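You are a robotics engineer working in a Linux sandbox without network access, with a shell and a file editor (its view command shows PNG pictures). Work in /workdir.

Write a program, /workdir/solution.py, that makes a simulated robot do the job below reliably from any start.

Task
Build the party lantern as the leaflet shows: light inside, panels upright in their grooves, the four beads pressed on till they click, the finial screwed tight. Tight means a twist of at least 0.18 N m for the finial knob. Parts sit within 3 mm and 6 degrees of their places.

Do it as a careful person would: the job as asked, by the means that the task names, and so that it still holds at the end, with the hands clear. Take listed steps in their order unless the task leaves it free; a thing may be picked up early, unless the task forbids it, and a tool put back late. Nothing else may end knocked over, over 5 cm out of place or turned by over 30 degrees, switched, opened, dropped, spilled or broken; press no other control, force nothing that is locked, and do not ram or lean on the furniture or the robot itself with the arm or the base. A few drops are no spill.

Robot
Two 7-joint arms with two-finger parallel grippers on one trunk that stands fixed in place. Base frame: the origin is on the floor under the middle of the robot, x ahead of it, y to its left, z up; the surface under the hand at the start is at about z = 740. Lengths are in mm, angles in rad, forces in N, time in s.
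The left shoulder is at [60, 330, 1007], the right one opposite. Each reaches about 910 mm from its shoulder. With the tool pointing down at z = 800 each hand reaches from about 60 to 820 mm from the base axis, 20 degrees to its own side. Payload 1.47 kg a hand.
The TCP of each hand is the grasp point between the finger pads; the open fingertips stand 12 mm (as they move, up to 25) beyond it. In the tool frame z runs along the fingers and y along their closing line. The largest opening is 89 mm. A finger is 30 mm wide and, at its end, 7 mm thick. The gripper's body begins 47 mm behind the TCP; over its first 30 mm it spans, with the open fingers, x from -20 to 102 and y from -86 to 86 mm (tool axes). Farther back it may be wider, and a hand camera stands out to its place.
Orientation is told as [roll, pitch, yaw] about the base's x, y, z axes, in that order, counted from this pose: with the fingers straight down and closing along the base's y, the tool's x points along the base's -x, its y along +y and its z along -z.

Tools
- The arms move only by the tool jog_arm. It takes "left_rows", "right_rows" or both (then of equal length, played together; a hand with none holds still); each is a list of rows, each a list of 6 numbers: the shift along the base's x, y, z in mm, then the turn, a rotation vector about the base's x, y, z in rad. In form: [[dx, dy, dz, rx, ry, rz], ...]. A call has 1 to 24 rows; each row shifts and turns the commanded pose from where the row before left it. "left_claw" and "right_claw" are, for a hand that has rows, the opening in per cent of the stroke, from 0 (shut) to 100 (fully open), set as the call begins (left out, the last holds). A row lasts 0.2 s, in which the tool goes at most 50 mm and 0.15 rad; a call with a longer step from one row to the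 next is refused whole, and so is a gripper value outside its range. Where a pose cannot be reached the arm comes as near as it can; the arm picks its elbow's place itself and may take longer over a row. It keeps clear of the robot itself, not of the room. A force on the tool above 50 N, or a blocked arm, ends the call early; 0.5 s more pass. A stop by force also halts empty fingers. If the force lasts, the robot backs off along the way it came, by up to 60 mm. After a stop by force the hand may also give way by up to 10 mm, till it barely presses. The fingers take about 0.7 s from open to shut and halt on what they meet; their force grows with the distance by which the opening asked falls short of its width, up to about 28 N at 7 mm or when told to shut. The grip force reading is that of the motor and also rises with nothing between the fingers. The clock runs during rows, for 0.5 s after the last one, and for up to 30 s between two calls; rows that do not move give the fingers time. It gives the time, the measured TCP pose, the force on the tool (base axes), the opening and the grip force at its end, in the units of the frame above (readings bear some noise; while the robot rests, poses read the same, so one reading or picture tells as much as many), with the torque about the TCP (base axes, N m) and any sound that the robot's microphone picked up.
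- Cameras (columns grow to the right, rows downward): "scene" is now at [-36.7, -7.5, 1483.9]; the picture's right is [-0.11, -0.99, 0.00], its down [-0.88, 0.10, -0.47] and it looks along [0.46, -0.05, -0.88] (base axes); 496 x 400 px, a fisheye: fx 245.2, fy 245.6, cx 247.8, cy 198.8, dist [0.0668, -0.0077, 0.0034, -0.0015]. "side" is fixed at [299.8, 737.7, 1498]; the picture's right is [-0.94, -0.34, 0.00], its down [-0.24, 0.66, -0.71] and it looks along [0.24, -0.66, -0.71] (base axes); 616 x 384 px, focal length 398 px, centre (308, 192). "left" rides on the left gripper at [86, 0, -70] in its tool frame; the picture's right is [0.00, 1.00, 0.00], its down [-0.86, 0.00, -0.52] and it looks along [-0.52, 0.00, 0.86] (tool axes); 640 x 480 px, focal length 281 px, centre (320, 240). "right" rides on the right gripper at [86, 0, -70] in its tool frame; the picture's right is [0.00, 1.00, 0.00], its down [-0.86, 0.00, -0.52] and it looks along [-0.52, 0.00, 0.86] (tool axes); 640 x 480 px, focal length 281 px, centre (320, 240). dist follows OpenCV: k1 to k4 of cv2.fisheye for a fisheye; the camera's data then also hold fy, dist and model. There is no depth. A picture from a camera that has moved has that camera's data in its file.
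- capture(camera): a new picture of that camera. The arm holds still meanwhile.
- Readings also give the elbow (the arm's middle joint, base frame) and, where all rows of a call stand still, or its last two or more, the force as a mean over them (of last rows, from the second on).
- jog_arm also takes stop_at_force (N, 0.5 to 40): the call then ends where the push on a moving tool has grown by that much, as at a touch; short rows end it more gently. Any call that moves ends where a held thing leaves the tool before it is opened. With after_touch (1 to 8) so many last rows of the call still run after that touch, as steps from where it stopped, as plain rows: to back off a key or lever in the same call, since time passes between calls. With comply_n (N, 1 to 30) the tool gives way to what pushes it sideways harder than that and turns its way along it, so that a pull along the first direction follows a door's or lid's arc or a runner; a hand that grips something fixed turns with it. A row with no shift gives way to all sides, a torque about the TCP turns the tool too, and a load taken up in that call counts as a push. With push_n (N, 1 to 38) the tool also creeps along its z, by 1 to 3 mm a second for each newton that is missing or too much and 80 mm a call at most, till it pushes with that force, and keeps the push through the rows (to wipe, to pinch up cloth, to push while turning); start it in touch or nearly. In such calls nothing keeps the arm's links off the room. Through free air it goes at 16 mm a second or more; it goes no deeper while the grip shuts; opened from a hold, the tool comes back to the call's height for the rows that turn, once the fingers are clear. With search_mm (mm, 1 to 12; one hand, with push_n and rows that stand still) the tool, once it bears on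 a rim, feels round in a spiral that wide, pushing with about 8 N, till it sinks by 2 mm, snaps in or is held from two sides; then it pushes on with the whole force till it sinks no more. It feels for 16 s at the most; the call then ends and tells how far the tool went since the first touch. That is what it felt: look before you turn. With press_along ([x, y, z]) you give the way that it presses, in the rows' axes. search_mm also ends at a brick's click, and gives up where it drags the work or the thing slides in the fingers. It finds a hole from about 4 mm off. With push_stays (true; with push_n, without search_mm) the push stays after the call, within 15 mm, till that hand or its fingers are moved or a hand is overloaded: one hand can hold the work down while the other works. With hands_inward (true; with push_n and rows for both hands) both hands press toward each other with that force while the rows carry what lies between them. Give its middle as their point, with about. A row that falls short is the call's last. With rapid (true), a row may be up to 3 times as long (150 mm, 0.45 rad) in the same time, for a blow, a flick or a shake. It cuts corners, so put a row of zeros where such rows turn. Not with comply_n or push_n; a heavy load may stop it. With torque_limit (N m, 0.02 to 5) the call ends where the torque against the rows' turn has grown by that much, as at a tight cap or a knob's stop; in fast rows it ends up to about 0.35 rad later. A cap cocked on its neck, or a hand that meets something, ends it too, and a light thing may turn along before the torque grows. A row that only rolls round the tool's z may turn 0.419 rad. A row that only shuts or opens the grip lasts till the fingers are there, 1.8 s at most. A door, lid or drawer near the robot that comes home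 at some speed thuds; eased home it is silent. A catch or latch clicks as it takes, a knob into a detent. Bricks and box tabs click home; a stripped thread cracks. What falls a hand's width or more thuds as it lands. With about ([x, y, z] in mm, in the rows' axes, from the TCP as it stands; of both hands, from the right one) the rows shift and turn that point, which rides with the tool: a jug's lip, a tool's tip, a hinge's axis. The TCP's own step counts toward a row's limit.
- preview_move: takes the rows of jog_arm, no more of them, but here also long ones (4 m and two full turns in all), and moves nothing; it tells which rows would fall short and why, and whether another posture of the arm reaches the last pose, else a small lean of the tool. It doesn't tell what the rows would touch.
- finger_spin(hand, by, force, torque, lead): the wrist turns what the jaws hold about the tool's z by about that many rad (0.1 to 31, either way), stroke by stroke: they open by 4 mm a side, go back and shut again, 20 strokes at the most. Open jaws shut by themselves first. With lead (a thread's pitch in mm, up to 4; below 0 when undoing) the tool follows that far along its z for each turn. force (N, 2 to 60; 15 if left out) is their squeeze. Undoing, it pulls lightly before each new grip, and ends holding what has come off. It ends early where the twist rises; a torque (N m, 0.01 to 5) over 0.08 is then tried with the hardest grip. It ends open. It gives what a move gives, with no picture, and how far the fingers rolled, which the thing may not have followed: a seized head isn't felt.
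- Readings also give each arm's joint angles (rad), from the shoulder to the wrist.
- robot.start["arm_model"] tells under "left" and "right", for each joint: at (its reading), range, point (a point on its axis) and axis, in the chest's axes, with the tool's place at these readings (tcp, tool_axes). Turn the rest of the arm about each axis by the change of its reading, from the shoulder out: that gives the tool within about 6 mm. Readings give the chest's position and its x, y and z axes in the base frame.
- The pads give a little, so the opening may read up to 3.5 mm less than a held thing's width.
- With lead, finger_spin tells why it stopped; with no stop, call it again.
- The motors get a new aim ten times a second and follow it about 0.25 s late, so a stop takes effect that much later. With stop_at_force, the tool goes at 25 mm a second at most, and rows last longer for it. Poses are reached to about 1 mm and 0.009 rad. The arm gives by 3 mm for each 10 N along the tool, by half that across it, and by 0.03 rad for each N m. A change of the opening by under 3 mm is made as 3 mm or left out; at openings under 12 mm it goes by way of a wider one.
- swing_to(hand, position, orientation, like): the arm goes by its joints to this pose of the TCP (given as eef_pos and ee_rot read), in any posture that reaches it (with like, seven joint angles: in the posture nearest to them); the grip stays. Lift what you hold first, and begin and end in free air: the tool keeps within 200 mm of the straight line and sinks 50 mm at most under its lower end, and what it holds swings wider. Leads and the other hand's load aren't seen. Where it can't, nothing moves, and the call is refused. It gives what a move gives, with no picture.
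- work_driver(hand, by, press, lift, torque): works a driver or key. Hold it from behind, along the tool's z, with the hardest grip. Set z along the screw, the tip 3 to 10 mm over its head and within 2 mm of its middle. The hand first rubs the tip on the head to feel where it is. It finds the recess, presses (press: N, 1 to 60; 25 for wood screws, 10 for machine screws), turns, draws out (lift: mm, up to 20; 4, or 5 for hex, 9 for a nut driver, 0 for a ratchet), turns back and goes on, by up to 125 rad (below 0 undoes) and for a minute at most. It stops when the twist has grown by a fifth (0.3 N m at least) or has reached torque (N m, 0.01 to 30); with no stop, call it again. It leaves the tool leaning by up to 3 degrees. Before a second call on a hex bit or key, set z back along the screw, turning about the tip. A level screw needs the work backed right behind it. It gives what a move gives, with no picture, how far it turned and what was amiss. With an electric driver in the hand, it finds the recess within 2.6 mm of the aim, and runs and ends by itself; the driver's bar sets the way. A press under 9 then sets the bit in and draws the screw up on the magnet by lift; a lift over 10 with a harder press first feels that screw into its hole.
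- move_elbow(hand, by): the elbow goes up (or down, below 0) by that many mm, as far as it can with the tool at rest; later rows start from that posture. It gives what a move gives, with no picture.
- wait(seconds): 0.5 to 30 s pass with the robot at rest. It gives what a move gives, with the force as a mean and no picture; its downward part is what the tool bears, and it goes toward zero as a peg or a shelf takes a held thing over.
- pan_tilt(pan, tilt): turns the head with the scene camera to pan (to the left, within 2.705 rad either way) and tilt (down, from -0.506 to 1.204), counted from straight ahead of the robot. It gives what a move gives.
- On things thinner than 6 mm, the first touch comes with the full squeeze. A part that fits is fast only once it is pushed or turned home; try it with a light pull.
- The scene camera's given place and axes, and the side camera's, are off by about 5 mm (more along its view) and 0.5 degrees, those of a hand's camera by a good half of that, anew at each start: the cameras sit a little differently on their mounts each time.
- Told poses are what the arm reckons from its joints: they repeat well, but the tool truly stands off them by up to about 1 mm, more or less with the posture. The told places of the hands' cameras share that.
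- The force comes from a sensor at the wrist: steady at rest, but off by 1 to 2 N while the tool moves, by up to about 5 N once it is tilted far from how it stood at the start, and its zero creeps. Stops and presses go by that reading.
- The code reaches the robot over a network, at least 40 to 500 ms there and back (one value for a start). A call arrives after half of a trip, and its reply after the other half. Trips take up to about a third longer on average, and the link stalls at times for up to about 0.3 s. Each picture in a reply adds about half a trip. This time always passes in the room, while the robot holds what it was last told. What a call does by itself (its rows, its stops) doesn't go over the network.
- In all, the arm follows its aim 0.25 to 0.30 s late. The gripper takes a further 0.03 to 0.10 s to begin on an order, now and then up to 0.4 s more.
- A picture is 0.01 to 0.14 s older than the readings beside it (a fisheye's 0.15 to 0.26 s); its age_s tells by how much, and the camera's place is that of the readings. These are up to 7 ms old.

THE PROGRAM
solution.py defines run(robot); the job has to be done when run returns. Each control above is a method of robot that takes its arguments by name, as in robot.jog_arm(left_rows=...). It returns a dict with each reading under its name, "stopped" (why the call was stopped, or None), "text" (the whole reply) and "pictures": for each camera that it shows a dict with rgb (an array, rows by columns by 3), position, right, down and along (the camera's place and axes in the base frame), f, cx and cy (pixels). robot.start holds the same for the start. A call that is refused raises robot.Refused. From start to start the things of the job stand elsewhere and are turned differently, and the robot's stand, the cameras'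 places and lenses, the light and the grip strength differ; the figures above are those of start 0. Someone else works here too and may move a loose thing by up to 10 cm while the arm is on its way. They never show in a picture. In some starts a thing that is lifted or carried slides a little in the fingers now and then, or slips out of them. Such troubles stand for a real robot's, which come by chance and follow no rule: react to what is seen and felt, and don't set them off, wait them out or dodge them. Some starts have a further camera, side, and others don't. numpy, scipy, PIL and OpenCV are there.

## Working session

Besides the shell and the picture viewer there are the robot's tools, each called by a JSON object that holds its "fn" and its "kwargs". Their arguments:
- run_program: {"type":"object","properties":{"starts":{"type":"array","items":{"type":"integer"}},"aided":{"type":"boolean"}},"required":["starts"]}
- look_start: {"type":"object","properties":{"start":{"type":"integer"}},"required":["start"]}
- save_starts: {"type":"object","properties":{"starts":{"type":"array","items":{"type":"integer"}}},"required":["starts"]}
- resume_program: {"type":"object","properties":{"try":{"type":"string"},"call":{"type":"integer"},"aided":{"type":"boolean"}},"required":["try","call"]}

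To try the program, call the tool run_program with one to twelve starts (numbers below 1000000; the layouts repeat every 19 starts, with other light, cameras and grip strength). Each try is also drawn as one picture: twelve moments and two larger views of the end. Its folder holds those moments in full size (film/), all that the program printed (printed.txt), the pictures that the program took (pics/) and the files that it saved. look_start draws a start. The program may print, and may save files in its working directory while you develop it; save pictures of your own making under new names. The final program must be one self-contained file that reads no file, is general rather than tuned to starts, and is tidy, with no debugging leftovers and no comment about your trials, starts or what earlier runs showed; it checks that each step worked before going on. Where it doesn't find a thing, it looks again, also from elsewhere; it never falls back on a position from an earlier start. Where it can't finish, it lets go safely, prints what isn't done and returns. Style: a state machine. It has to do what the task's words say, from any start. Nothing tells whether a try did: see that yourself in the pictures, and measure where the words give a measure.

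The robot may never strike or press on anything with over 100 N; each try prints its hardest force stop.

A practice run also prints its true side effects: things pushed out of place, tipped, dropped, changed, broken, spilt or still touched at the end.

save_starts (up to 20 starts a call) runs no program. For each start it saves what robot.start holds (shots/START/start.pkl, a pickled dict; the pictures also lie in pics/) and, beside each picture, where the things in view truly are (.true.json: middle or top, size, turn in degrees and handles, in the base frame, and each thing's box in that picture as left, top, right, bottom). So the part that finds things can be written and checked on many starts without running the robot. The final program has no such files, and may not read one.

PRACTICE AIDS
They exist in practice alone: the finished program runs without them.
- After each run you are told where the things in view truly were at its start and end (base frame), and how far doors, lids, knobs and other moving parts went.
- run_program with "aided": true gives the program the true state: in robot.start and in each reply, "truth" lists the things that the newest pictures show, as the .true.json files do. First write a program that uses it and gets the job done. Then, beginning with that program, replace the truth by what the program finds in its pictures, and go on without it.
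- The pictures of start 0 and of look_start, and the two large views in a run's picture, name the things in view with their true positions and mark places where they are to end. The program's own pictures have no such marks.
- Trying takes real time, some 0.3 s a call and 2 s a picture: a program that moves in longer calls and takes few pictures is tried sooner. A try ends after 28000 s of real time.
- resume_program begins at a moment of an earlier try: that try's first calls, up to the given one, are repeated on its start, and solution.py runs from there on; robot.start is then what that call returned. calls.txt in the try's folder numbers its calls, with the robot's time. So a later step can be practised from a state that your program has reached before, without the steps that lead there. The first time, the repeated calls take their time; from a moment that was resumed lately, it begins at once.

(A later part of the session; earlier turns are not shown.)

{"fn": "run_program", "kwargs": {"starts": [57,59,60,61,62,63,64,66,67,69,71,73]}}

```text
start 57: the program ran to its end; ended at 769 s after 405 calls; force stops 0; side effects: none; picture: runs/019_start57/film.png
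truly, at the start (base frame, mm): lantern base middle [542.0, 142.0, 822.0], turned -88.0 degrees; battery light middle [373.0, -258.0, 768.0], turned 118.0 degrees; lantern post middle [408.0, 293.0, 804.0], turned -88.0 degrees; lantern post middle [468.0, 295.0, 804.0], turned -88.0 degrees; lantern post middle [528.0, 297.0, 804.0], turned -88.0 degrees; lantern post middle [588.0, 299.0, 804.0], turned -88.0 degrees; blossom panel middle [402.0, 423.0, 799.0], turned -88.0 degrees; blossom panel middle [462.0, 425.0, 799.0], turned -88.0 degrees; blossom panel middle [522.0, 427.0, 799.0], turned -88.0 degrees; blossom panel middle [582.0, 428.0, 799.0], turned -88.0 degrees; top frame middle [586.0, -42.0, 755.0], turned -88.0 degrees; large roof middle [420.0, -36.0, 804.0], turned 82.0 degrees; small roof middle [666.0, -240.0, 761.0], turned -86.0 degrees; corner bead middle [351.0, 305.0, 759.0], turned 140.0 degrees; corner bead middle [439.0, 371.0, 759.0], turned -100.0 degrees; corner bead middle [322.0, 382.0, 749.0], turned 68.0 degrees
truly, at the end (base frame, mm): lantern base middle [543.0, 142.0, 822.0], turned -88.0 degrees; battery light middle [543.0, 142.0, 792.0], turned 118.0 degrees; lantern post middle [599.0, 88.0, 816.0], turned -88.0 degrees; lantern post middle [486.0, 195.0, 816.0], turned -178.0 degrees; lantern post middle [489.0, 85.0, 816.0], turned -88.0 degrees; lantern post middle [596.0, 198.0, 816.0], turned -178.0 degrees; blossom panel middle [544.0, 87.0, 819.0], turned 2.0 degrees; blossom panel middle [488.0, 139.0, 819.0], turned 92.0 degrees; blossom panel middle [542.0, 197.0, 819.0], turned 2.0 degrees; blossom panel middle [598.0, 142.0, 819.0], turned -88.0 degrees; top frame middle [543.0, 142.0, 877.0], turned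 1.0 degrees; large roof middle [420.0, -36.0, 804.0], turned 82.0 degrees; small roof middle [666.0, -240.0, 761.0], turned -86.0 degrees; corner bead middle [486.0, 195.0, 894.0], turned 124.0 degrees; corner bead middle [495.0, 231.0, 758.0], turned 156.0 degrees; corner bead middle [489.0, 85.0, 894.0], turned -65.0 degrees
carry: the left arm was stopped: stopped in row 10 (left hand): the held thing left the tool; the commanded pose is now the measured one
choose: there is no way to take the bead
choose: there is no way to take the bead
choose: there is no way to take the bead
choose: there is no way to take the bead
choose: there is no way to take the bead
Not done: bead (1), large roof (1), small roof (1), finial (1)

start 59: the program ran to its end; ended at 868 s after 440 calls; force stops 0; side effects: none; picture: runs/019_start59/film.png
truly, at the start (base frame, mm): lantern base middle [450.0, 51.0, 822.0], turned 179.0 degrees; battery light middle [359.0, -343.0, 769.0], turned -137.0 degrees; lantern post middle [360.0, 205.0, 804.0], turned -90.0 degrees; lantern post middle [420.0, 205.0, 804.0], turned -90.0 degrees; lantern post middle [480.0, 205.0, 804.0], turned -90.0 degrees; lantern post middle [540.0, 205.0, 804.0], turned -90.0 degrees; blossom panel middle [359.0, 335.0, 799.0], turned -90.0 degrees; blossom panel middle [419.0, 335.0, 799.0], turned -90.0 degrees; blossom panel middle [479.0, 335.0, 799.0], turned -90.0 degrees; blossom panel middle [539.0, 335.0, 799.0], turned -90.0 degrees; top frame middle [528.0, -135.0, 755.0], turned -90.0 degrees; large roof middle [363.0, -145.0, 804.0], turned -90.0 degrees; small roof middle [625.0, -326.0, 760.0], turned 50.0 degrees; corner bead middle [344.0, 257.0, 759.0],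 turned -161.0 degrees; corner bead middle [279.0, 113.0, 750.0], turned 32.0 degrees; corner bead middle [277.0, 189.0, 750.0], turned 100.0 degrees
truly, at the end (base frame, mm): lantern base middle [450.0, 51.0, 822.0], turned -180.0 degrees; battery light middle [451.0, 51.0, 792.0], turned -134.0 degrees; lantern post middle [395.0, -4.0, 816.0], turned -92.0 degrees; lantern post middle [394.0, 106.0, 816.0], turned -89.0 degrees; lantern post middle [505.0, 106.0, 816.0], turned -90.0 degrees; lantern post middle [505.0, -4.0, 816.0], turned -89.0 degrees; blossom panel middle [395.0, 51.0, 819.0], turned 90.0 degrees; blossom panel middle [450.0, 105.0, 819.0], turned 0.0 degrees; blossom panel middle [506.0, 51.0, 819.0], turned 90.0 degrees; blossom panel middle [450.0, -5.0, 819.0], turned 0.0 degrees; top frame middle [451.0, 51.0, 877.0], turned 90.0 degrees; large roof middle [451.0, 51.0, 930.0], turned -90.0 degrees; small roof middle [451.0, 51.0, 964.0], turned 90.0 degrees; corner bead middle [395.0, 106.0, 894.0], turned 139.0 degrees; corner bead middle [395.0, -4.0, 894.0], turned -60.0 degrees; corner bead middle [505.0, -4.0, 894.0], turned 106.0 degrees
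The lantern is built.

start 60: the program ran to its end; ended at 971 s after 513 calls; force stops 0; side effects: none; picture: runs/019_start60/film.png
truly, at the start (base frame, mm): lantern base middle [435.0, 16.0, 822.0], turned -90.0 degrees; battery light middle [286.0, -380.0, 768.0], turned -84.0 degrees; lantern post middle [306.0, 171.0, 804.0], turned -90.0 degrees; lantern post middle [366.0, 171.0, 804.0], turned -90.0 degrees; lantern post middle [426.0, 171.0, 804.0], turned -90.0 degrees; lantern post middle [486.0, 171.0, 804.0], turned -90.0 degrees; blossom panel middle [304.0, 301.0, 799.0], turned -90.0 degrees; blossom panel middle [364.0, 301.0, 799.0], turned -90.0 degrees; blossom panel middle [424.0, 301.0, 799.0], turned -90.0 degrees; blossom panel middle [484.0, 301.0, 799.0], turned -90.0 degrees; top frame middle [463.0, -191.0, 755.0], turned 80.0 degrees; large roof middle [280.0, -172.0, 804.0], turned 19.0 degrees; small roof middle [451.0, -346.0, 762.0], turned 6.0 degrees; corner bead middle [422.0, 216.0, 759.0], turned 59.0 degrees; corner bead middle [236.0, 81.0, 759.0], turned 95.0 degrees; corner bead middle [320.0, 84.0, 759.0], turned -87.0 degrees
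truly, at the end (base frame, mm): lantern base middle [391.0, -17.0, 822.0], turned -87.0 degrees; battery light middle [392.0, -18.0, 792.0], turned 101.0 degrees; lantern post middle [339.0, -75.0, 816.0], turned -88.0 degrees; lantern post middle [334.0, 35.0, 816.0], turned -178.0 degrees; lantern post middle [444.0, 40.0, 816.0], turned -178.0 degrees; lantern post middle [449.0, -70.0, 816.0], turned -87.0 degrees; blossom panel middle [336.0, -20.0, 819.0], turned 93.0 degrees; blossom panel middle [388.0, 38.0, 819.0], turned 3.0 degrees; blossom panel middle [446.0, -16.0, 819.0], turned -87.0 degrees; blossom panel middle [394.0, -73.0, 819.0], turned 3.0 degrees; top frame middle [392.0, -17.0, 877.0], turned -88.0 degrees; large roof middle [392.0, -17.0, 930.0], turned 1.0 degrees; small roof middle [392.0, -18.0, 964.0], turned 89.0 degrees; corner bead middle [444.0, 40.0, 894.0], turned 48.0 degrees; corner bead middle [449.0, -70.0, 894.0], turned 65.0 degrees; corner bead middle [334.0, 35.0, 894.0], turned -80.0 degrees
measure: the views of the base don't agree
enter: the panel does not find its grooves
The lantern is built.

start 61: the program ran to its end; ended at 1016 s after 488 calls; force stops 0; side effects: none; picture: runs/019_start61/film.png
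truly, at the start (base frame, mm): lantern base middle [487.0, 3.0, 822.0], turned 28.0 degrees; battery light middle [459.0, -374.0, 772.0], turned 82.0 degrees; lantern post middle [375.0, 156.0, 804.0], turned -90.0 degrees; lantern post middle [435.0, 156.0, 804.0], turned -90.0 degrees; lantern post middle [495.0, 156.0, 804.0], turned -90.0 degrees; lantern post middle [555.0, 156.0, 804.0], turned -90.0 degrees; blossom panel middle [373.0, 286.0, 799.0], turned -90.0 degrees; blossom panel middle [433.0, 286.0, 799.0], turned -90.0 degrees; blossom panel middle [493.0, 286.0, 799.0], turned -90.0 degrees; blossom panel middle [553.0, 286.0, 799.0], turned -90.0 degrees; top frame middle [544.0, -184.0, 755.0], turned -90.0 degrees; large roof middle [353.0, -220.0, 804.0], turned 85.0 degrees; small roof middle [568.0, -347.0, 762.0], turned 75.0 degrees; corner bead middle [314.0, 19.0, 759.0], turned 106.0 degrees; corner bead middle [315.0, 111.0, 759.0], turned -26.0 degrees; corner bead middle [318.0, 243.0, 759.0], turned -139.0 degrees
truly, at the end (base frame, mm): lantern base middle [487.0, 3.0, 822.0], turned 29.0 degrees; battery light middle [488.0, 4.0, 792.0], turned 93.0 degrees; lantern post middle [562.0, -18.0, 816.0], turned -61.0 degrees; lantern post middle [412.0, 24.0, 816.0], turned -61.0 degrees; lantern post middle [509.0, 78.0, 816.0], turned -61.0 degrees; lantern post middle [466.0, -72.0, 816.0], turned -152.0 degrees; blossom panel middle [514.0, -45.0, 819.0], turned -150.0 degrees; blossom panel middle [460.0, 50.0, 819.0], turned 29.0 degrees; blossom panel middle [439.0, -24.0, 819.0], turned 119.0 degrees; blossom panel middle [535.0, 30.0, 819.0], turned 119.0 degrees; top frame middle [488.0, 3.0, 877.0], turned -61.0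 degrees; large roof middle [488.0, 3.0, 930.0], turned 118.0 degrees; small roof middle [489.0, 3.0, 964.0], turned 117.0 degrees; corner bead middle [466.0, -71.0, 894.0], turned 119.0 degrees; corner bead middle [413.0, 25.0, 894.0], turned -30.0 degrees; corner bead middle [509.0, 78.0, 894.0], turned -143.0 degrees
carry: the right arm was stopped: stopped in row 18 (right hand): the held thing left the tool; the commanded pose is now the measured one
The lantern is built.

start 62: the program ran to its end; ended at 1088 s after 483 calls; force stops 0; side effects: none; picture: runs/019_start62/film.png
truly, at the start (base frame, mm): lantern base middle [440.0, -50.0, 822.0], turned -90.0 degrees; battery light middle [224.0, -388.0, 768.0], turned 93.0 degrees; lantern post middle [310.0, 105.0, 804.0], turned -90.0 degrees; lantern post middle [370.0, 105.0, 804.0], turned -90.0 degrees; lantern post middle [430.0, 105.0, 804.0], turned -90.0 degrees; lantern post middle [490.0, 105.0, 804.0], turned -90.0 degrees; blossom panel middle [309.0, 235.0, 799.0], turned -90.0 degrees; blossom panel middle [369.0, 235.0, 799.0], turned -90.0 degrees; blossom panel middle [429.0, 235.0, 799.0], turned -90.0 degrees; blossom panel middle [489.0, 235.0, 799.0], turned -90.0 degrees; top frame middle [478.0, -235.0, 755.0], turned -90.0 degrees; large roof middle [313.0, -245.0, 804.0], turned -90.0 degrees; small roof middle [699.0, -380.0, 753.0], turned 103.0 degrees; corner bead middle [395.0, 145.0, 759.0], turned 70.0 degrees; corner bead middle [227.0, 234.0, 750.0], turned -151.0 degrees; corner bead middle [266.0, 171.0, 759.0], turned -4.0 degrees
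truly, at the end (base frame, mm): lantern base middle [440.0, -50.0, 822.0], turned -90.0 degrees; battery light middle [440.0, -50.0, 792.0], turned 124.0 degrees; lantern post middle [495.0, -105.0, 816.0], turned -90.0 degrees; lantern post middle [385.0, 5.0, 816.0], turned -89.0 degrees; lantern post middle [385.0, -105.0, 816.0], turned -90.0 degrees; lantern post middle [495.0, 6.0, 816.0], turned -89.0 degrees; blossom panel middle [441.0, -105.0, 819.0], turned 0.0 degrees; blossom panel middle [385.0, -50.0, 819.0], turned 91.0 degrees; blossom panel middle [440.0, 5.0, 819.0], turned 0.0 degrees; blossom panel middle [496.0, -50.0, 819.0], turned 90.0 degrees; top frame middle [440.0, -50.0, 877.0], turned 90.0 degrees; large roof middle [440.0, -50.0, 930.0], turned 88.0 degrees; small roof middle [439.0, -50.0, 964.0], turned 179.0 degrees; corner bead middle [495.0, 6.0, 894.0], turned 69.0 degrees; corner bead middle [495.0, -104.0, 894.0], turned -157.0 degrees; corner bead middle [385.0, -105.0, 894.0], turned -21.0 degrees
approach: the right arm fell short of its pose
The lantern is built.

start 63: the program ran to its end; ended at 1064 s after 503 calls; force stops 0; side effects: none; picture: runs/019_start63/film.png
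truly, at the start (base frame, mm): lantern base middle [542.0, 35.0, 822.0], turned 178.0 degrees; battery light middle [414.0, -312.0, 772.0], turned -164.0 degrees; lantern post middle [418.0, 207.0, 804.0], turned -90.0 degrees; lantern post middle [478.0, 207.0, 804.0], turned -90.0 degrees; lantern post middle [538.0, 207.0, 804.0], turned -90.0 degrees; lantern post middle [598.0, 207.0, 804.0], turned -90.0 degrees; blossom panel middle [417.0, 337.0, 799.0], turned -90.0 degrees; blossom panel middle [477.0, 337.0, 799.0], turned -90.0 degrees; blossom panel middle [537.0, 337.0, 799.0], turned -90.0 degrees; blossom panel middle [597.0, 337.0, 799.0], turned -90.0 degrees; top frame middle [584.0, -133.0, 755.0], turned -90.0 degrees; large roof middle [379.0, -130.0, 804.0], turned -90.0 degrees; small roof middle [625.0, -303.0, 762.0], turned 40.0 degrees; corner bead middle [333.0, 157.0, 749.0], turned 90.0 degrees; corner bead middle [437.0, 125.0, 759.0], turned -179.0 degrees; corner bead middle [490.0, 247.0, 759.0], turned -1.0 degrees
truly, at the end (base frame, mm): lantern base middle [541.0, 33.0, 822.0], turned 177.0 degrees; battery light middle [541.0, 33.0, 792.0], turned -152.0 degrees; lantern post middle [593.0, -25.0, 816.0], turned -94.0 degrees; lantern post middle [489.0, 92.0, 816.0], turned -93.0 degrees; lantern post middle [483.0, -18.0, 816.0], turned -94.0 degrees; lantern post middle [599.0, 85.0, 816.0], turned -93.0 degrees; blossom panel middle [538.0, -21.0, 819.0], turned -3.0 degrees; blossom panel middle [487.0, 37.0, 819.0], turned 87.0 degrees; blossom panel middle [544.0, 87.0, 819.0], turned -4.0 degrees; blossom panel middle [596.0, 30.0, 819.0], turned 87.0 degrees; top frame middle [541.0, 33.0, 877.0], turned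 86.0 degrees; large roof middle [541.0, 33.0, 930.0], turned -95.0 degrees; small roof middle [541.0, 33.0, 964.0], turned 84.0 degrees; corner bead middle [593.0, -25.0, 894.0], turned -9.0 degrees; corner bead middle [489.0, 91.0, 894.0], turned 120.0 degrees; corner bead middle [599.0, 85.0, 894.0], turned -18.0 degrees
grasp: the fingers met something beside the bead
The lantern is built.

start 64: the program ran to its end; ended at 898 s after 462 calls; force stops 0; side effects: none; picture: runs/019_start64/film.png
truly, at the start (base frame, mm): lantern base middle [440.0, -50.0, 822.0], turned -90.0 degrees; battery light middle [244.0, -383.0, 772.0], turned 25.0 degrees; lantern post middle [310.0, 105.0, 804.0], turned -90.0 degrees; lantern post middle [370.0, 105.0, 804.0], turned -90.0 degrees; lantern post middle [430.0, 105.0, 804.0], turned -90.0 degrees; lantern post middle [490.0, 105.0, 804.0], turned -90.0 degrees; blossom panel middle [309.0, 235.0, 799.0], turned -90.0 degrees; blossom panel middle [369.0, 235.0, 799.0], turned -90.0 degrees; blossom panel middle [429.0, 235.0, 799.0], turned -90.0 degrees; blossom panel middle [489.0, 235.0, 799.0], turned -90.0 degrees; top frame middle [499.0, -222.0, 755.0], turned 85.0 degrees; large roof middle [310.0, -265.0, 804.0], turned 171.0 degrees; small roof middle [550.0, -372.0, 762.0], turned -103.0 degrees; corner bead middle [275.0, 161.0, 759.0], turned -14.0 degrees; corner bead middle [266.0, 100.0, 759.0], turned 98.0 degrees; corner bead middle [255.0, -120.0, 759.0], turned -141.0 degrees
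truly, at the end (base frame, mm): lantern base middle [439.0, -50.0, 822.0], turned -90.0 degrees; battery light middle [440.0, -49.0, 792.0], turned 124.0 degrees; lantern post middle [495.0, -105.0, 816.0], turned -91.0 degrees; lantern post middle [385.0, 6.0, 816.0], turned -90.0 degrees; lantern post middle [384.0, -104.0, 816.0], turned -91.0 degrees; lantern post middle [495.0, 5.0, 816.0], turned -90.0 degrees; blossom panel middle [440.0, -105.0, 819.0], turned 0.0 degrees; blossom panel middle [385.0, -49.0, 819.0], turned 90.0 degrees; blossom panel middle [440.0, 5.0, 819.0], turned 0.0 degrees; blossom panel middle [496.0, -50.0, 819.0], turned 90.0 degrees; top frame middle [439.0, -50.0, 877.0], turned 179.0 degrees; large roof middle [439.0, -50.0, 930.0], turned 178.0 degrees; small roof middle [439.0, -50.0, 964.0], turned -91.0 degrees; corner bead middle [495.0, 5.0, 894.0], turned -10.0 degrees; corner bead middle [494.0, -105.0, 894.0], turned 23.0 degrees; corner bead middle [385.0, 6.0, 894.0], turned 93.0 degrees
The lantern is built.

start 66: the program ran to its end; ended at 879 s after 450 calls; force stops 0; side effects: none; picture: runs/019_start66/film.png
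truly, at the start (base frame, mm): lantern base middle [491.0, 2.0, 822.0], turned -90.0 degrees; battery light middle [381.0, -299.0, 772.0], turned -15.0 degrees; lantern post middle [361.0, 157.0, 804.0], turned -90.0 degrees; lantern post middle [421.0, 157.0, 804.0], turned -90.0 degrees; lantern post middle [481.0, 157.0, 804.0], turned -90.0 degrees; lantern post middle [541.0, 157.0, 804.0], turned -90.0 degrees; blossom panel middle [360.0, 287.0, 799.0], turned -90.0 degrees; blossom panel middle [420.0, 287.0, 799.0], turned -90.0 degrees; blossom panel middle [480.0, 287.0, 799.0], turned -90.0 degrees; blossom panel middle [540.0, 287.0, 799.0], turned -90.0 degrees; top frame middle [529.0, -183.0, 755.0], turned -90.0 degrees; large roof middle [364.0, -193.0, 804.0], turned -90.0 degrees; small roof middle [598.0, -337.0, 762.0], turned 84.0 degrees; corner bead middle [295.0, -80.0, 759.0], turned 63.0 degrees; corner bead middle [494.0, 203.0, 759.0], turned 170.0 degrees; corner bead middle [387.0, -100.0, 759.0], turned 142.0 degrees
truly, at the end (base frame, mm): lantern base middle [491.0, 3.0, 822.0], turned -90.0 degrees; battery light middle [491.0, 3.0, 792.0], turned 50.0 degrees; lantern post middle [545.0, -53.0, 816.0], turned -90.0 degrees; lantern post middle [436.0, 58.0, 816.0], turned -91.0 degrees; lantern post middle [435.0, -53.0, 816.0], turned -90.0 degrees; lantern post middle [546.0, 58.0, 816.0], turned -91.0 degrees; blossom panel middle [491.0, -52.0, 819.0], turned 0.0 degrees; blossom panel middle [435.0, 2.0, 819.0], turned 90.0 degrees; blossom panel middle [491.0, 57.0, 819.0], turned 0.0 degrees; blossom panel middle [546.0, 3.0, 819.0], turned 90.0 degrees; top frame middle [490.0, 3.0, 877.0], turned -1.0 degrees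; large roof middle [490.0, 3.0, 930.0], turned -92.0 degrees; small roof middle [490.0, 3.0, 964.0], turned 88.0 degrees; corner bead middle [546.0, -52.0, 894.0], turned 72.0 degrees; corner bead middle [546.0, 58.0, 894.0], turned -175.0 degrees; corner bead middle [436.0, 58.0, 894.0], turned 50.0 degrees
The lantern is built.

start 67: the program ran to its end; ended at 1009 s after 489 calls; force stops 0; side effects: none; picture: runs/019_start67/film.png
truly, at the start (base frame, mm): lantern base middle [640.0, 0.0, 822.0], turned -90.0 degrees; battery light middle [491.0, -346.0, 772.0], turned -95.0 degrees; lantern post middle [510.0, 155.0, 804.0], turned -90.0 degrees; lantern post middle [570.0, 155.0, 804.0], turned -90.0 degrees; lantern post middle [630.0, 155.0, 804.0], turned -90.0 degrees; lantern post middle [690.0, 155.0, 804.0], turned -90.0 degrees; blossom panel middle [509.0, 285.0, 799.0], turned -90.0 degrees; blossom panel middle [569.0, 285.0, 799.0], turned -90.0 degrees; blossom panel middle [629.0, 285.0, 799.0], turned -90.0 degrees; blossom panel middle [689.0, 285.0, 799.0], turned -90.0 degrees; top frame middle [656.0, -229.0, 755.0], turned -91.0 degrees; large roof middle [484.0, -187.0, 804.0], turned 85.0 degrees; small roof middle [738.0, -387.0, 761.0], turned -121.0 degrees; corner bead middle [461.0, 335.0, 759.0], turned 25.0 degrees; corner bead middle [460.0, 133.0, 759.0], turned 81.0 degrees; corner bead middle [429.0, -42.0, 749.0], turned 87.0 degrees
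truly, at the end (base frame, mm): lantern base middle [617.0, 17.0, 822.0], turned -87.0 degrees; battery light middle [617.0, 17.0, 792.0], turned -17.0 degrees; lantern post middle [564.0, -41.0, 816.0], turned -89.0 degrees; lantern post middle [558.0, 69.0, 816.0], turned -86.0 degrees; lantern post middle [675.0, -36.0, 816.0], turned -86.0 degrees; lantern post middle [669.0, 75.0, 816.0], turned 4.0 degrees; blossom panel middle [620.0, -39.0, 819.0], turned 3.0 degrees; blossom panel middle [562.0, 14.0, 819.0], turned 93.0 degrees; blossom panel middle [614.0, 72.0, 819.0], turned 3.0 degrees; blossom panel middle [672.0, 19.0, 819.0], turned 93.0 degrees; top frame middle [616.0, 17.0, 877.0], turned 3.0 degrees; large roof middle [616.0, 17.0, 930.0], turned 92.0 degrees; small roof middle [615.0, 18.0, 964.0], turned -88.0 degrees; corner bead middle [668.0, 75.0, 894.0], turned 8.0 degrees; corner bead middle [559.0, 68.0, 894.0], turned 83.0 degrees; corner bead middle [675.0, -35.0, 894.0], turned -46.0 degrees
The lantern is built.

start 69: the program ran to its end; ended at 924 s after 453 calls; force stops 0; side effects: none; picture: runs/019_start69/film.png
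truly, at the start (base frame, mm): lantern base middle [516.0, 133.0, 822.0], turned -77.0 degrees; battery light middle [325.0, -209.0, 768.0], turned -166.0 degrees; lantern post middle [410.0, 255.0, 804.0], turned -90.0 degrees; lantern post middle [470.0, 255.0, 804.0], turned -90.0 degrees; lantern post middle [530.0, 255.0, 804.0], turned -90.0 degrees; lantern post middle [590.0, 255.0, 804.0], turned -90.0 degrees; blossom panel middle [409.0, 385.0, 799.0], turned -90.0 degrees; blossom panel middle [469.0, 385.0, 799.0], turned -90.0 degrees; blossom panel middle [529.0, 385.0, 799.0], turned -90.0 degrees; blossom panel middle [589.0, 385.0, 799.0], turned -90.0 degrees; top frame middle [606.0, -63.0, 755.0], turned -170.0 degrees; large roof middle [413.0, -95.0, 804.0], turned -90.0 degrees; small roof middle [590.0, -293.0, 760.0], turned 17.0 degrees; corner bead middle [451.0, 474.0, 759.0], turned -144.0 degrees; corner bead middle [364.0, 209.0, 759.0], turned 23.0 degrees; corner bead middle [549.0, 294.0, 759.0], turned 17.0 degrees
truly, at the end (base frame, mm): lantern base middle [516.0, 132.0, 822.0], turned -75.0 degrees; battery light middle [517.0, 133.0, 792.0], turned -168.0 degrees; lantern post middle [477.0, 65.0, 816.0], turned -166.0 degrees; lantern post middle [450.0, 172.0, 816.0], turned -76.0 degrees; lantern post middle [556.0, 200.0, 816.0], turned -166.0 degrees; lantern post middle [584.0, 93.0, 816.0], turned -166.0 degrees; blossom panel middle [530.0, 79.0, 819.0], turned 14.0 degrees; blossom panel middle [464.0, 119.0, 819.0], turned 104.0 degrees; blossom panel middle [503.0, 185.0, 819.0], turned 14.0 degrees; blossom panel middle [571.0, 146.0, 819.0], turned 104.0 degrees; top frame middle [516.0, 132.0, 877.0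], turned 104.0 degrees; large roof middle [517.0, 132.0, 930.0], turned -77.0 degrees; small roof middle [517.0, 133.0, 964.0], turned -167.0 degrees; corner bead middle [449.0, 172.0, 894.0], turned 175.0 degrees; corner bead middle [477.0, 65.0, 894.0], turned 15.0 degrees; corner bead middle [556.0, 199.0, 894.0], turned -11.0 degrees
The lantern is built.

start 71: the program ran to its end; ended at 858 s after 430 calls; force stops 0; side effects: none; picture: runs/019_start71/film.png
truly, at the start (base frame, mm): lantern base middle [427.0, 26.0, 822.0], turned -90.0 degrees; battery light middle [328.0, -293.0, 772.0], turned 84.0 degrees; lantern post middle [295.0, 180.0, 804.0], turned -90.0 degrees; lantern post middle [355.0, 180.0, 804.0], turned -90.0 degrees; lantern post middle [415.0, 181.0, 804.0], turned -90.0 degrees; lantern post middle [475.0, 181.0, 804.0], turned -90.0 degrees; blossom panel middle [293.0, 310.0, 799.0], turned -90.0 degrees; blossom panel middle [353.0, 310.0, 799.0], turned -90.0 degrees; blossom panel middle [413.0, 311.0, 799.0], turned -90.0 degrees; blossom panel middle [473.0, 311.0, 799.0], turned -90.0 degrees; top frame middle [466.0, -159.0, 755.0], turned -90.0 degrees; large roof middle [301.0, -170.0, 804.0], turned -90.0 degrees; small roof middle [539.0, -340.0, 762.0], turned -81.0 degrees; corner bead middle [226.0, 327.0, 759.0], turned -12.0 degrees; corner bead middle [286.0, 23.0, 759.0], turned -176.0 degrees; corner bead middle [391.0, 143.0, 759.0], turned 165.0 degrees
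truly, at the end (base frame, mm): lantern base middle [427.0, 26.0, 822.0], turned -88.0 degrees; battery light middle [427.0, 26.0, 792.0], turned 143.0 degrees; lantern post middle [484.0, -27.0, 816.0], turned -88.0 degrees; lantern post middle [370.0, 79.0, 816.0], turned -88.0 degrees; lantern post middle [373.0, -31.0, 816.0], turned -88.0 degrees; lantern post middle [480.0, 83.0, 816.0], turned -88.0 degrees; blossom panel middle [429.0, -29.0, 819.0], turned 2.0 degrees; blossom panel middle [372.0, 24.0, 819.0], turned 92.0 degrees; blossom panel middle [425.0, 81.0, 819.0], turned 2.0 degrees; blossom panel middle [482.0, 28.0, 819.0], turned 92.0 degrees; top frame middle [427.0, 26.0, 877.0], turned 2.0 degrees; large roof middle [427.0, 26.0, 930.0], turned -89.0 degrees; small roof middle [427.0, 27.0, 964.0], turned 1.0 degrees; corner bead middle [484.0, -27.0, 894.0], turned -114.0 degrees; corner bead middle [370.0, 79.0, 894.0], turned -14.0 degrees; corner bead middle [480.0, 83.0, 894.0], turned 111.0 degrees
The lantern is built.

start 73: the program ran to its end; ended at 603 s after 319 calls; force stops 0; side effects: none; picture: runs/019_start73/film.png
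truly, at the start (base frame, mm): lantern base middle [580.0, 83.0, 822.0], turned -92.0 degrees; battery light middle [397.0, -210.0, 772.0], turned 148.0 degrees; lantern post middle [455.0, 242.0, 804.0], turned -92.0 degrees; lantern post middle [515.0, 240.0, 804.0], turned -92.0 degrees; lantern post middle [575.0, 238.0, 804.0], turned -92.0 degrees; lantern post middle [635.0, 236.0, 804.0], turned -92.0 degrees; blossom panel middle [458.0, 372.0, 799.0], turned -92.0 degrees; blossom panel middle [518.0, 370.0, 799.0], turned -92.0 degrees; blossom panel middle [578.0, 368.0, 799.0], turned -92.0 degrees; blossom panel middle [638.0, 366.0, 799.0], turned -92.0 degrees; top frame middle [612.0, -103.0, 755.0], turned -92.0 degrees; large roof middle [447.0, -108.0, 804.0], turned -92.0 degrees; small roof middle [643.0, -309.0, 761.0], turned 152.0 degrees; corner bead middle [439.0, -13.0, 759.0], turned 122.0 degrees; corner bead middle [398.0, 82.0, 759.0], turned 63.0 degrees; corner bead middle [495.0, 189.0, 759.0], turned -43.0 degrees
truly, at the end (base frame, mm): lantern base middle [581.0, 83.0, 822.0], turned -92.0 degrees; battery light middle [581.0, 84.0, 792.0], turned -139.0 degrees; lantern post middle [634.0, 27.0, 816.0], turned -93.0 degrees; lantern post middle [527.0, 140.0, 816.0], turned -2.0 degrees; lantern post middle [524.0, 31.0, 816.0], turned 179.0 degrees; lantern post middle [638.0, 136.0, 816.0], turned -2.0 degrees; blossom panel middle [526.0, 85.0, 819.0], turned 88.0 degrees; blossom panel middle [582.0, 138.0, 828.0], turned -2.0 degrees; blossom panel middle [594.0, 187.0, 765.0], turned -144.0 degrees; blossom panel middle [636.0, 81.0, 819.0], turned -92.0 degrees; top frame middle [612.0, -103.0, 755.0], turned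 -92.0 degrees; large roof middle [446.0, -108.0, 804.0], turned -92.0 degrees; small roof middle [643.0, -309.0, 761.0], turned 153.0 degrees; corner bead middle [438.0, -13.0, 759.0], turned 123.0 degrees; corner bead middle [398.0, 82.0, 759.0], turned 63.0 degrees; corner bead middle [494.0, 189.0, 759.0], turned -42.0 degrees
carry: the left arm was stopped: stopped in row 16 (left hand): the held thing left the tool; the commanded pose is now the measured one
choose: there is no way to take the panel
Not done: panel (1), top frame (1), bead (4), large roof (1), small roof (1), finial (1)
```

```bash
cd /workdir && ls && wc -l src/* && ls runs | tail -15
```

```text
build.py
cal1.py
cal2.py
cal3.py
cal9.pkl
colstat.py
dims.py
e1.py
e2.py
ed.py
ex1.py
ex2.py
ex3.py
ex4.py
ex5.py
explore_base.py
fit1.py
fit2.py
lg.py
lib.py
mk_ex.py
mkdrops.py
mont.py
mounts.pkl
ortho.py
parts_fit.py
pics
runs
shots
show.py
solution.py
src
src_old
src_v2
src_v3
src_v4
src_v5
src_v6
start0
t1.py
t10.py
t11.py
t12.py
t13.py
t14.py
t15.py
t16.py
t17.py
t18.py
t19.py
t2.py
t20.py
t21.py
t22.py
t23.py
t24.py
t25.py
t3.py
t4.py
t5.py
t6.py
t7.py
t8.py
t9.py
t_cal.py
t_plan.py
t_run.py
tt.py
tt2.py
v
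x_drops.py
x_press.py
z.py
zz.py
   110 src/a_head.py
   132 src/b_shape.py
   282 src/c_parts.py
   340 src/d_picture.py
   213 src/e_arm.py
   257 src/f_scene.py
   243 src/g_plan.py
   564 src/h_build.py
    74 src/z_dev.py
  2215 total
018_start7
018_start8
018_start9
019_start57
019_start59
019_start60
019_start61
019_start62
019_start63
019_start64
019_start66
019_start67
019_start69
019_start71
019_start73
```

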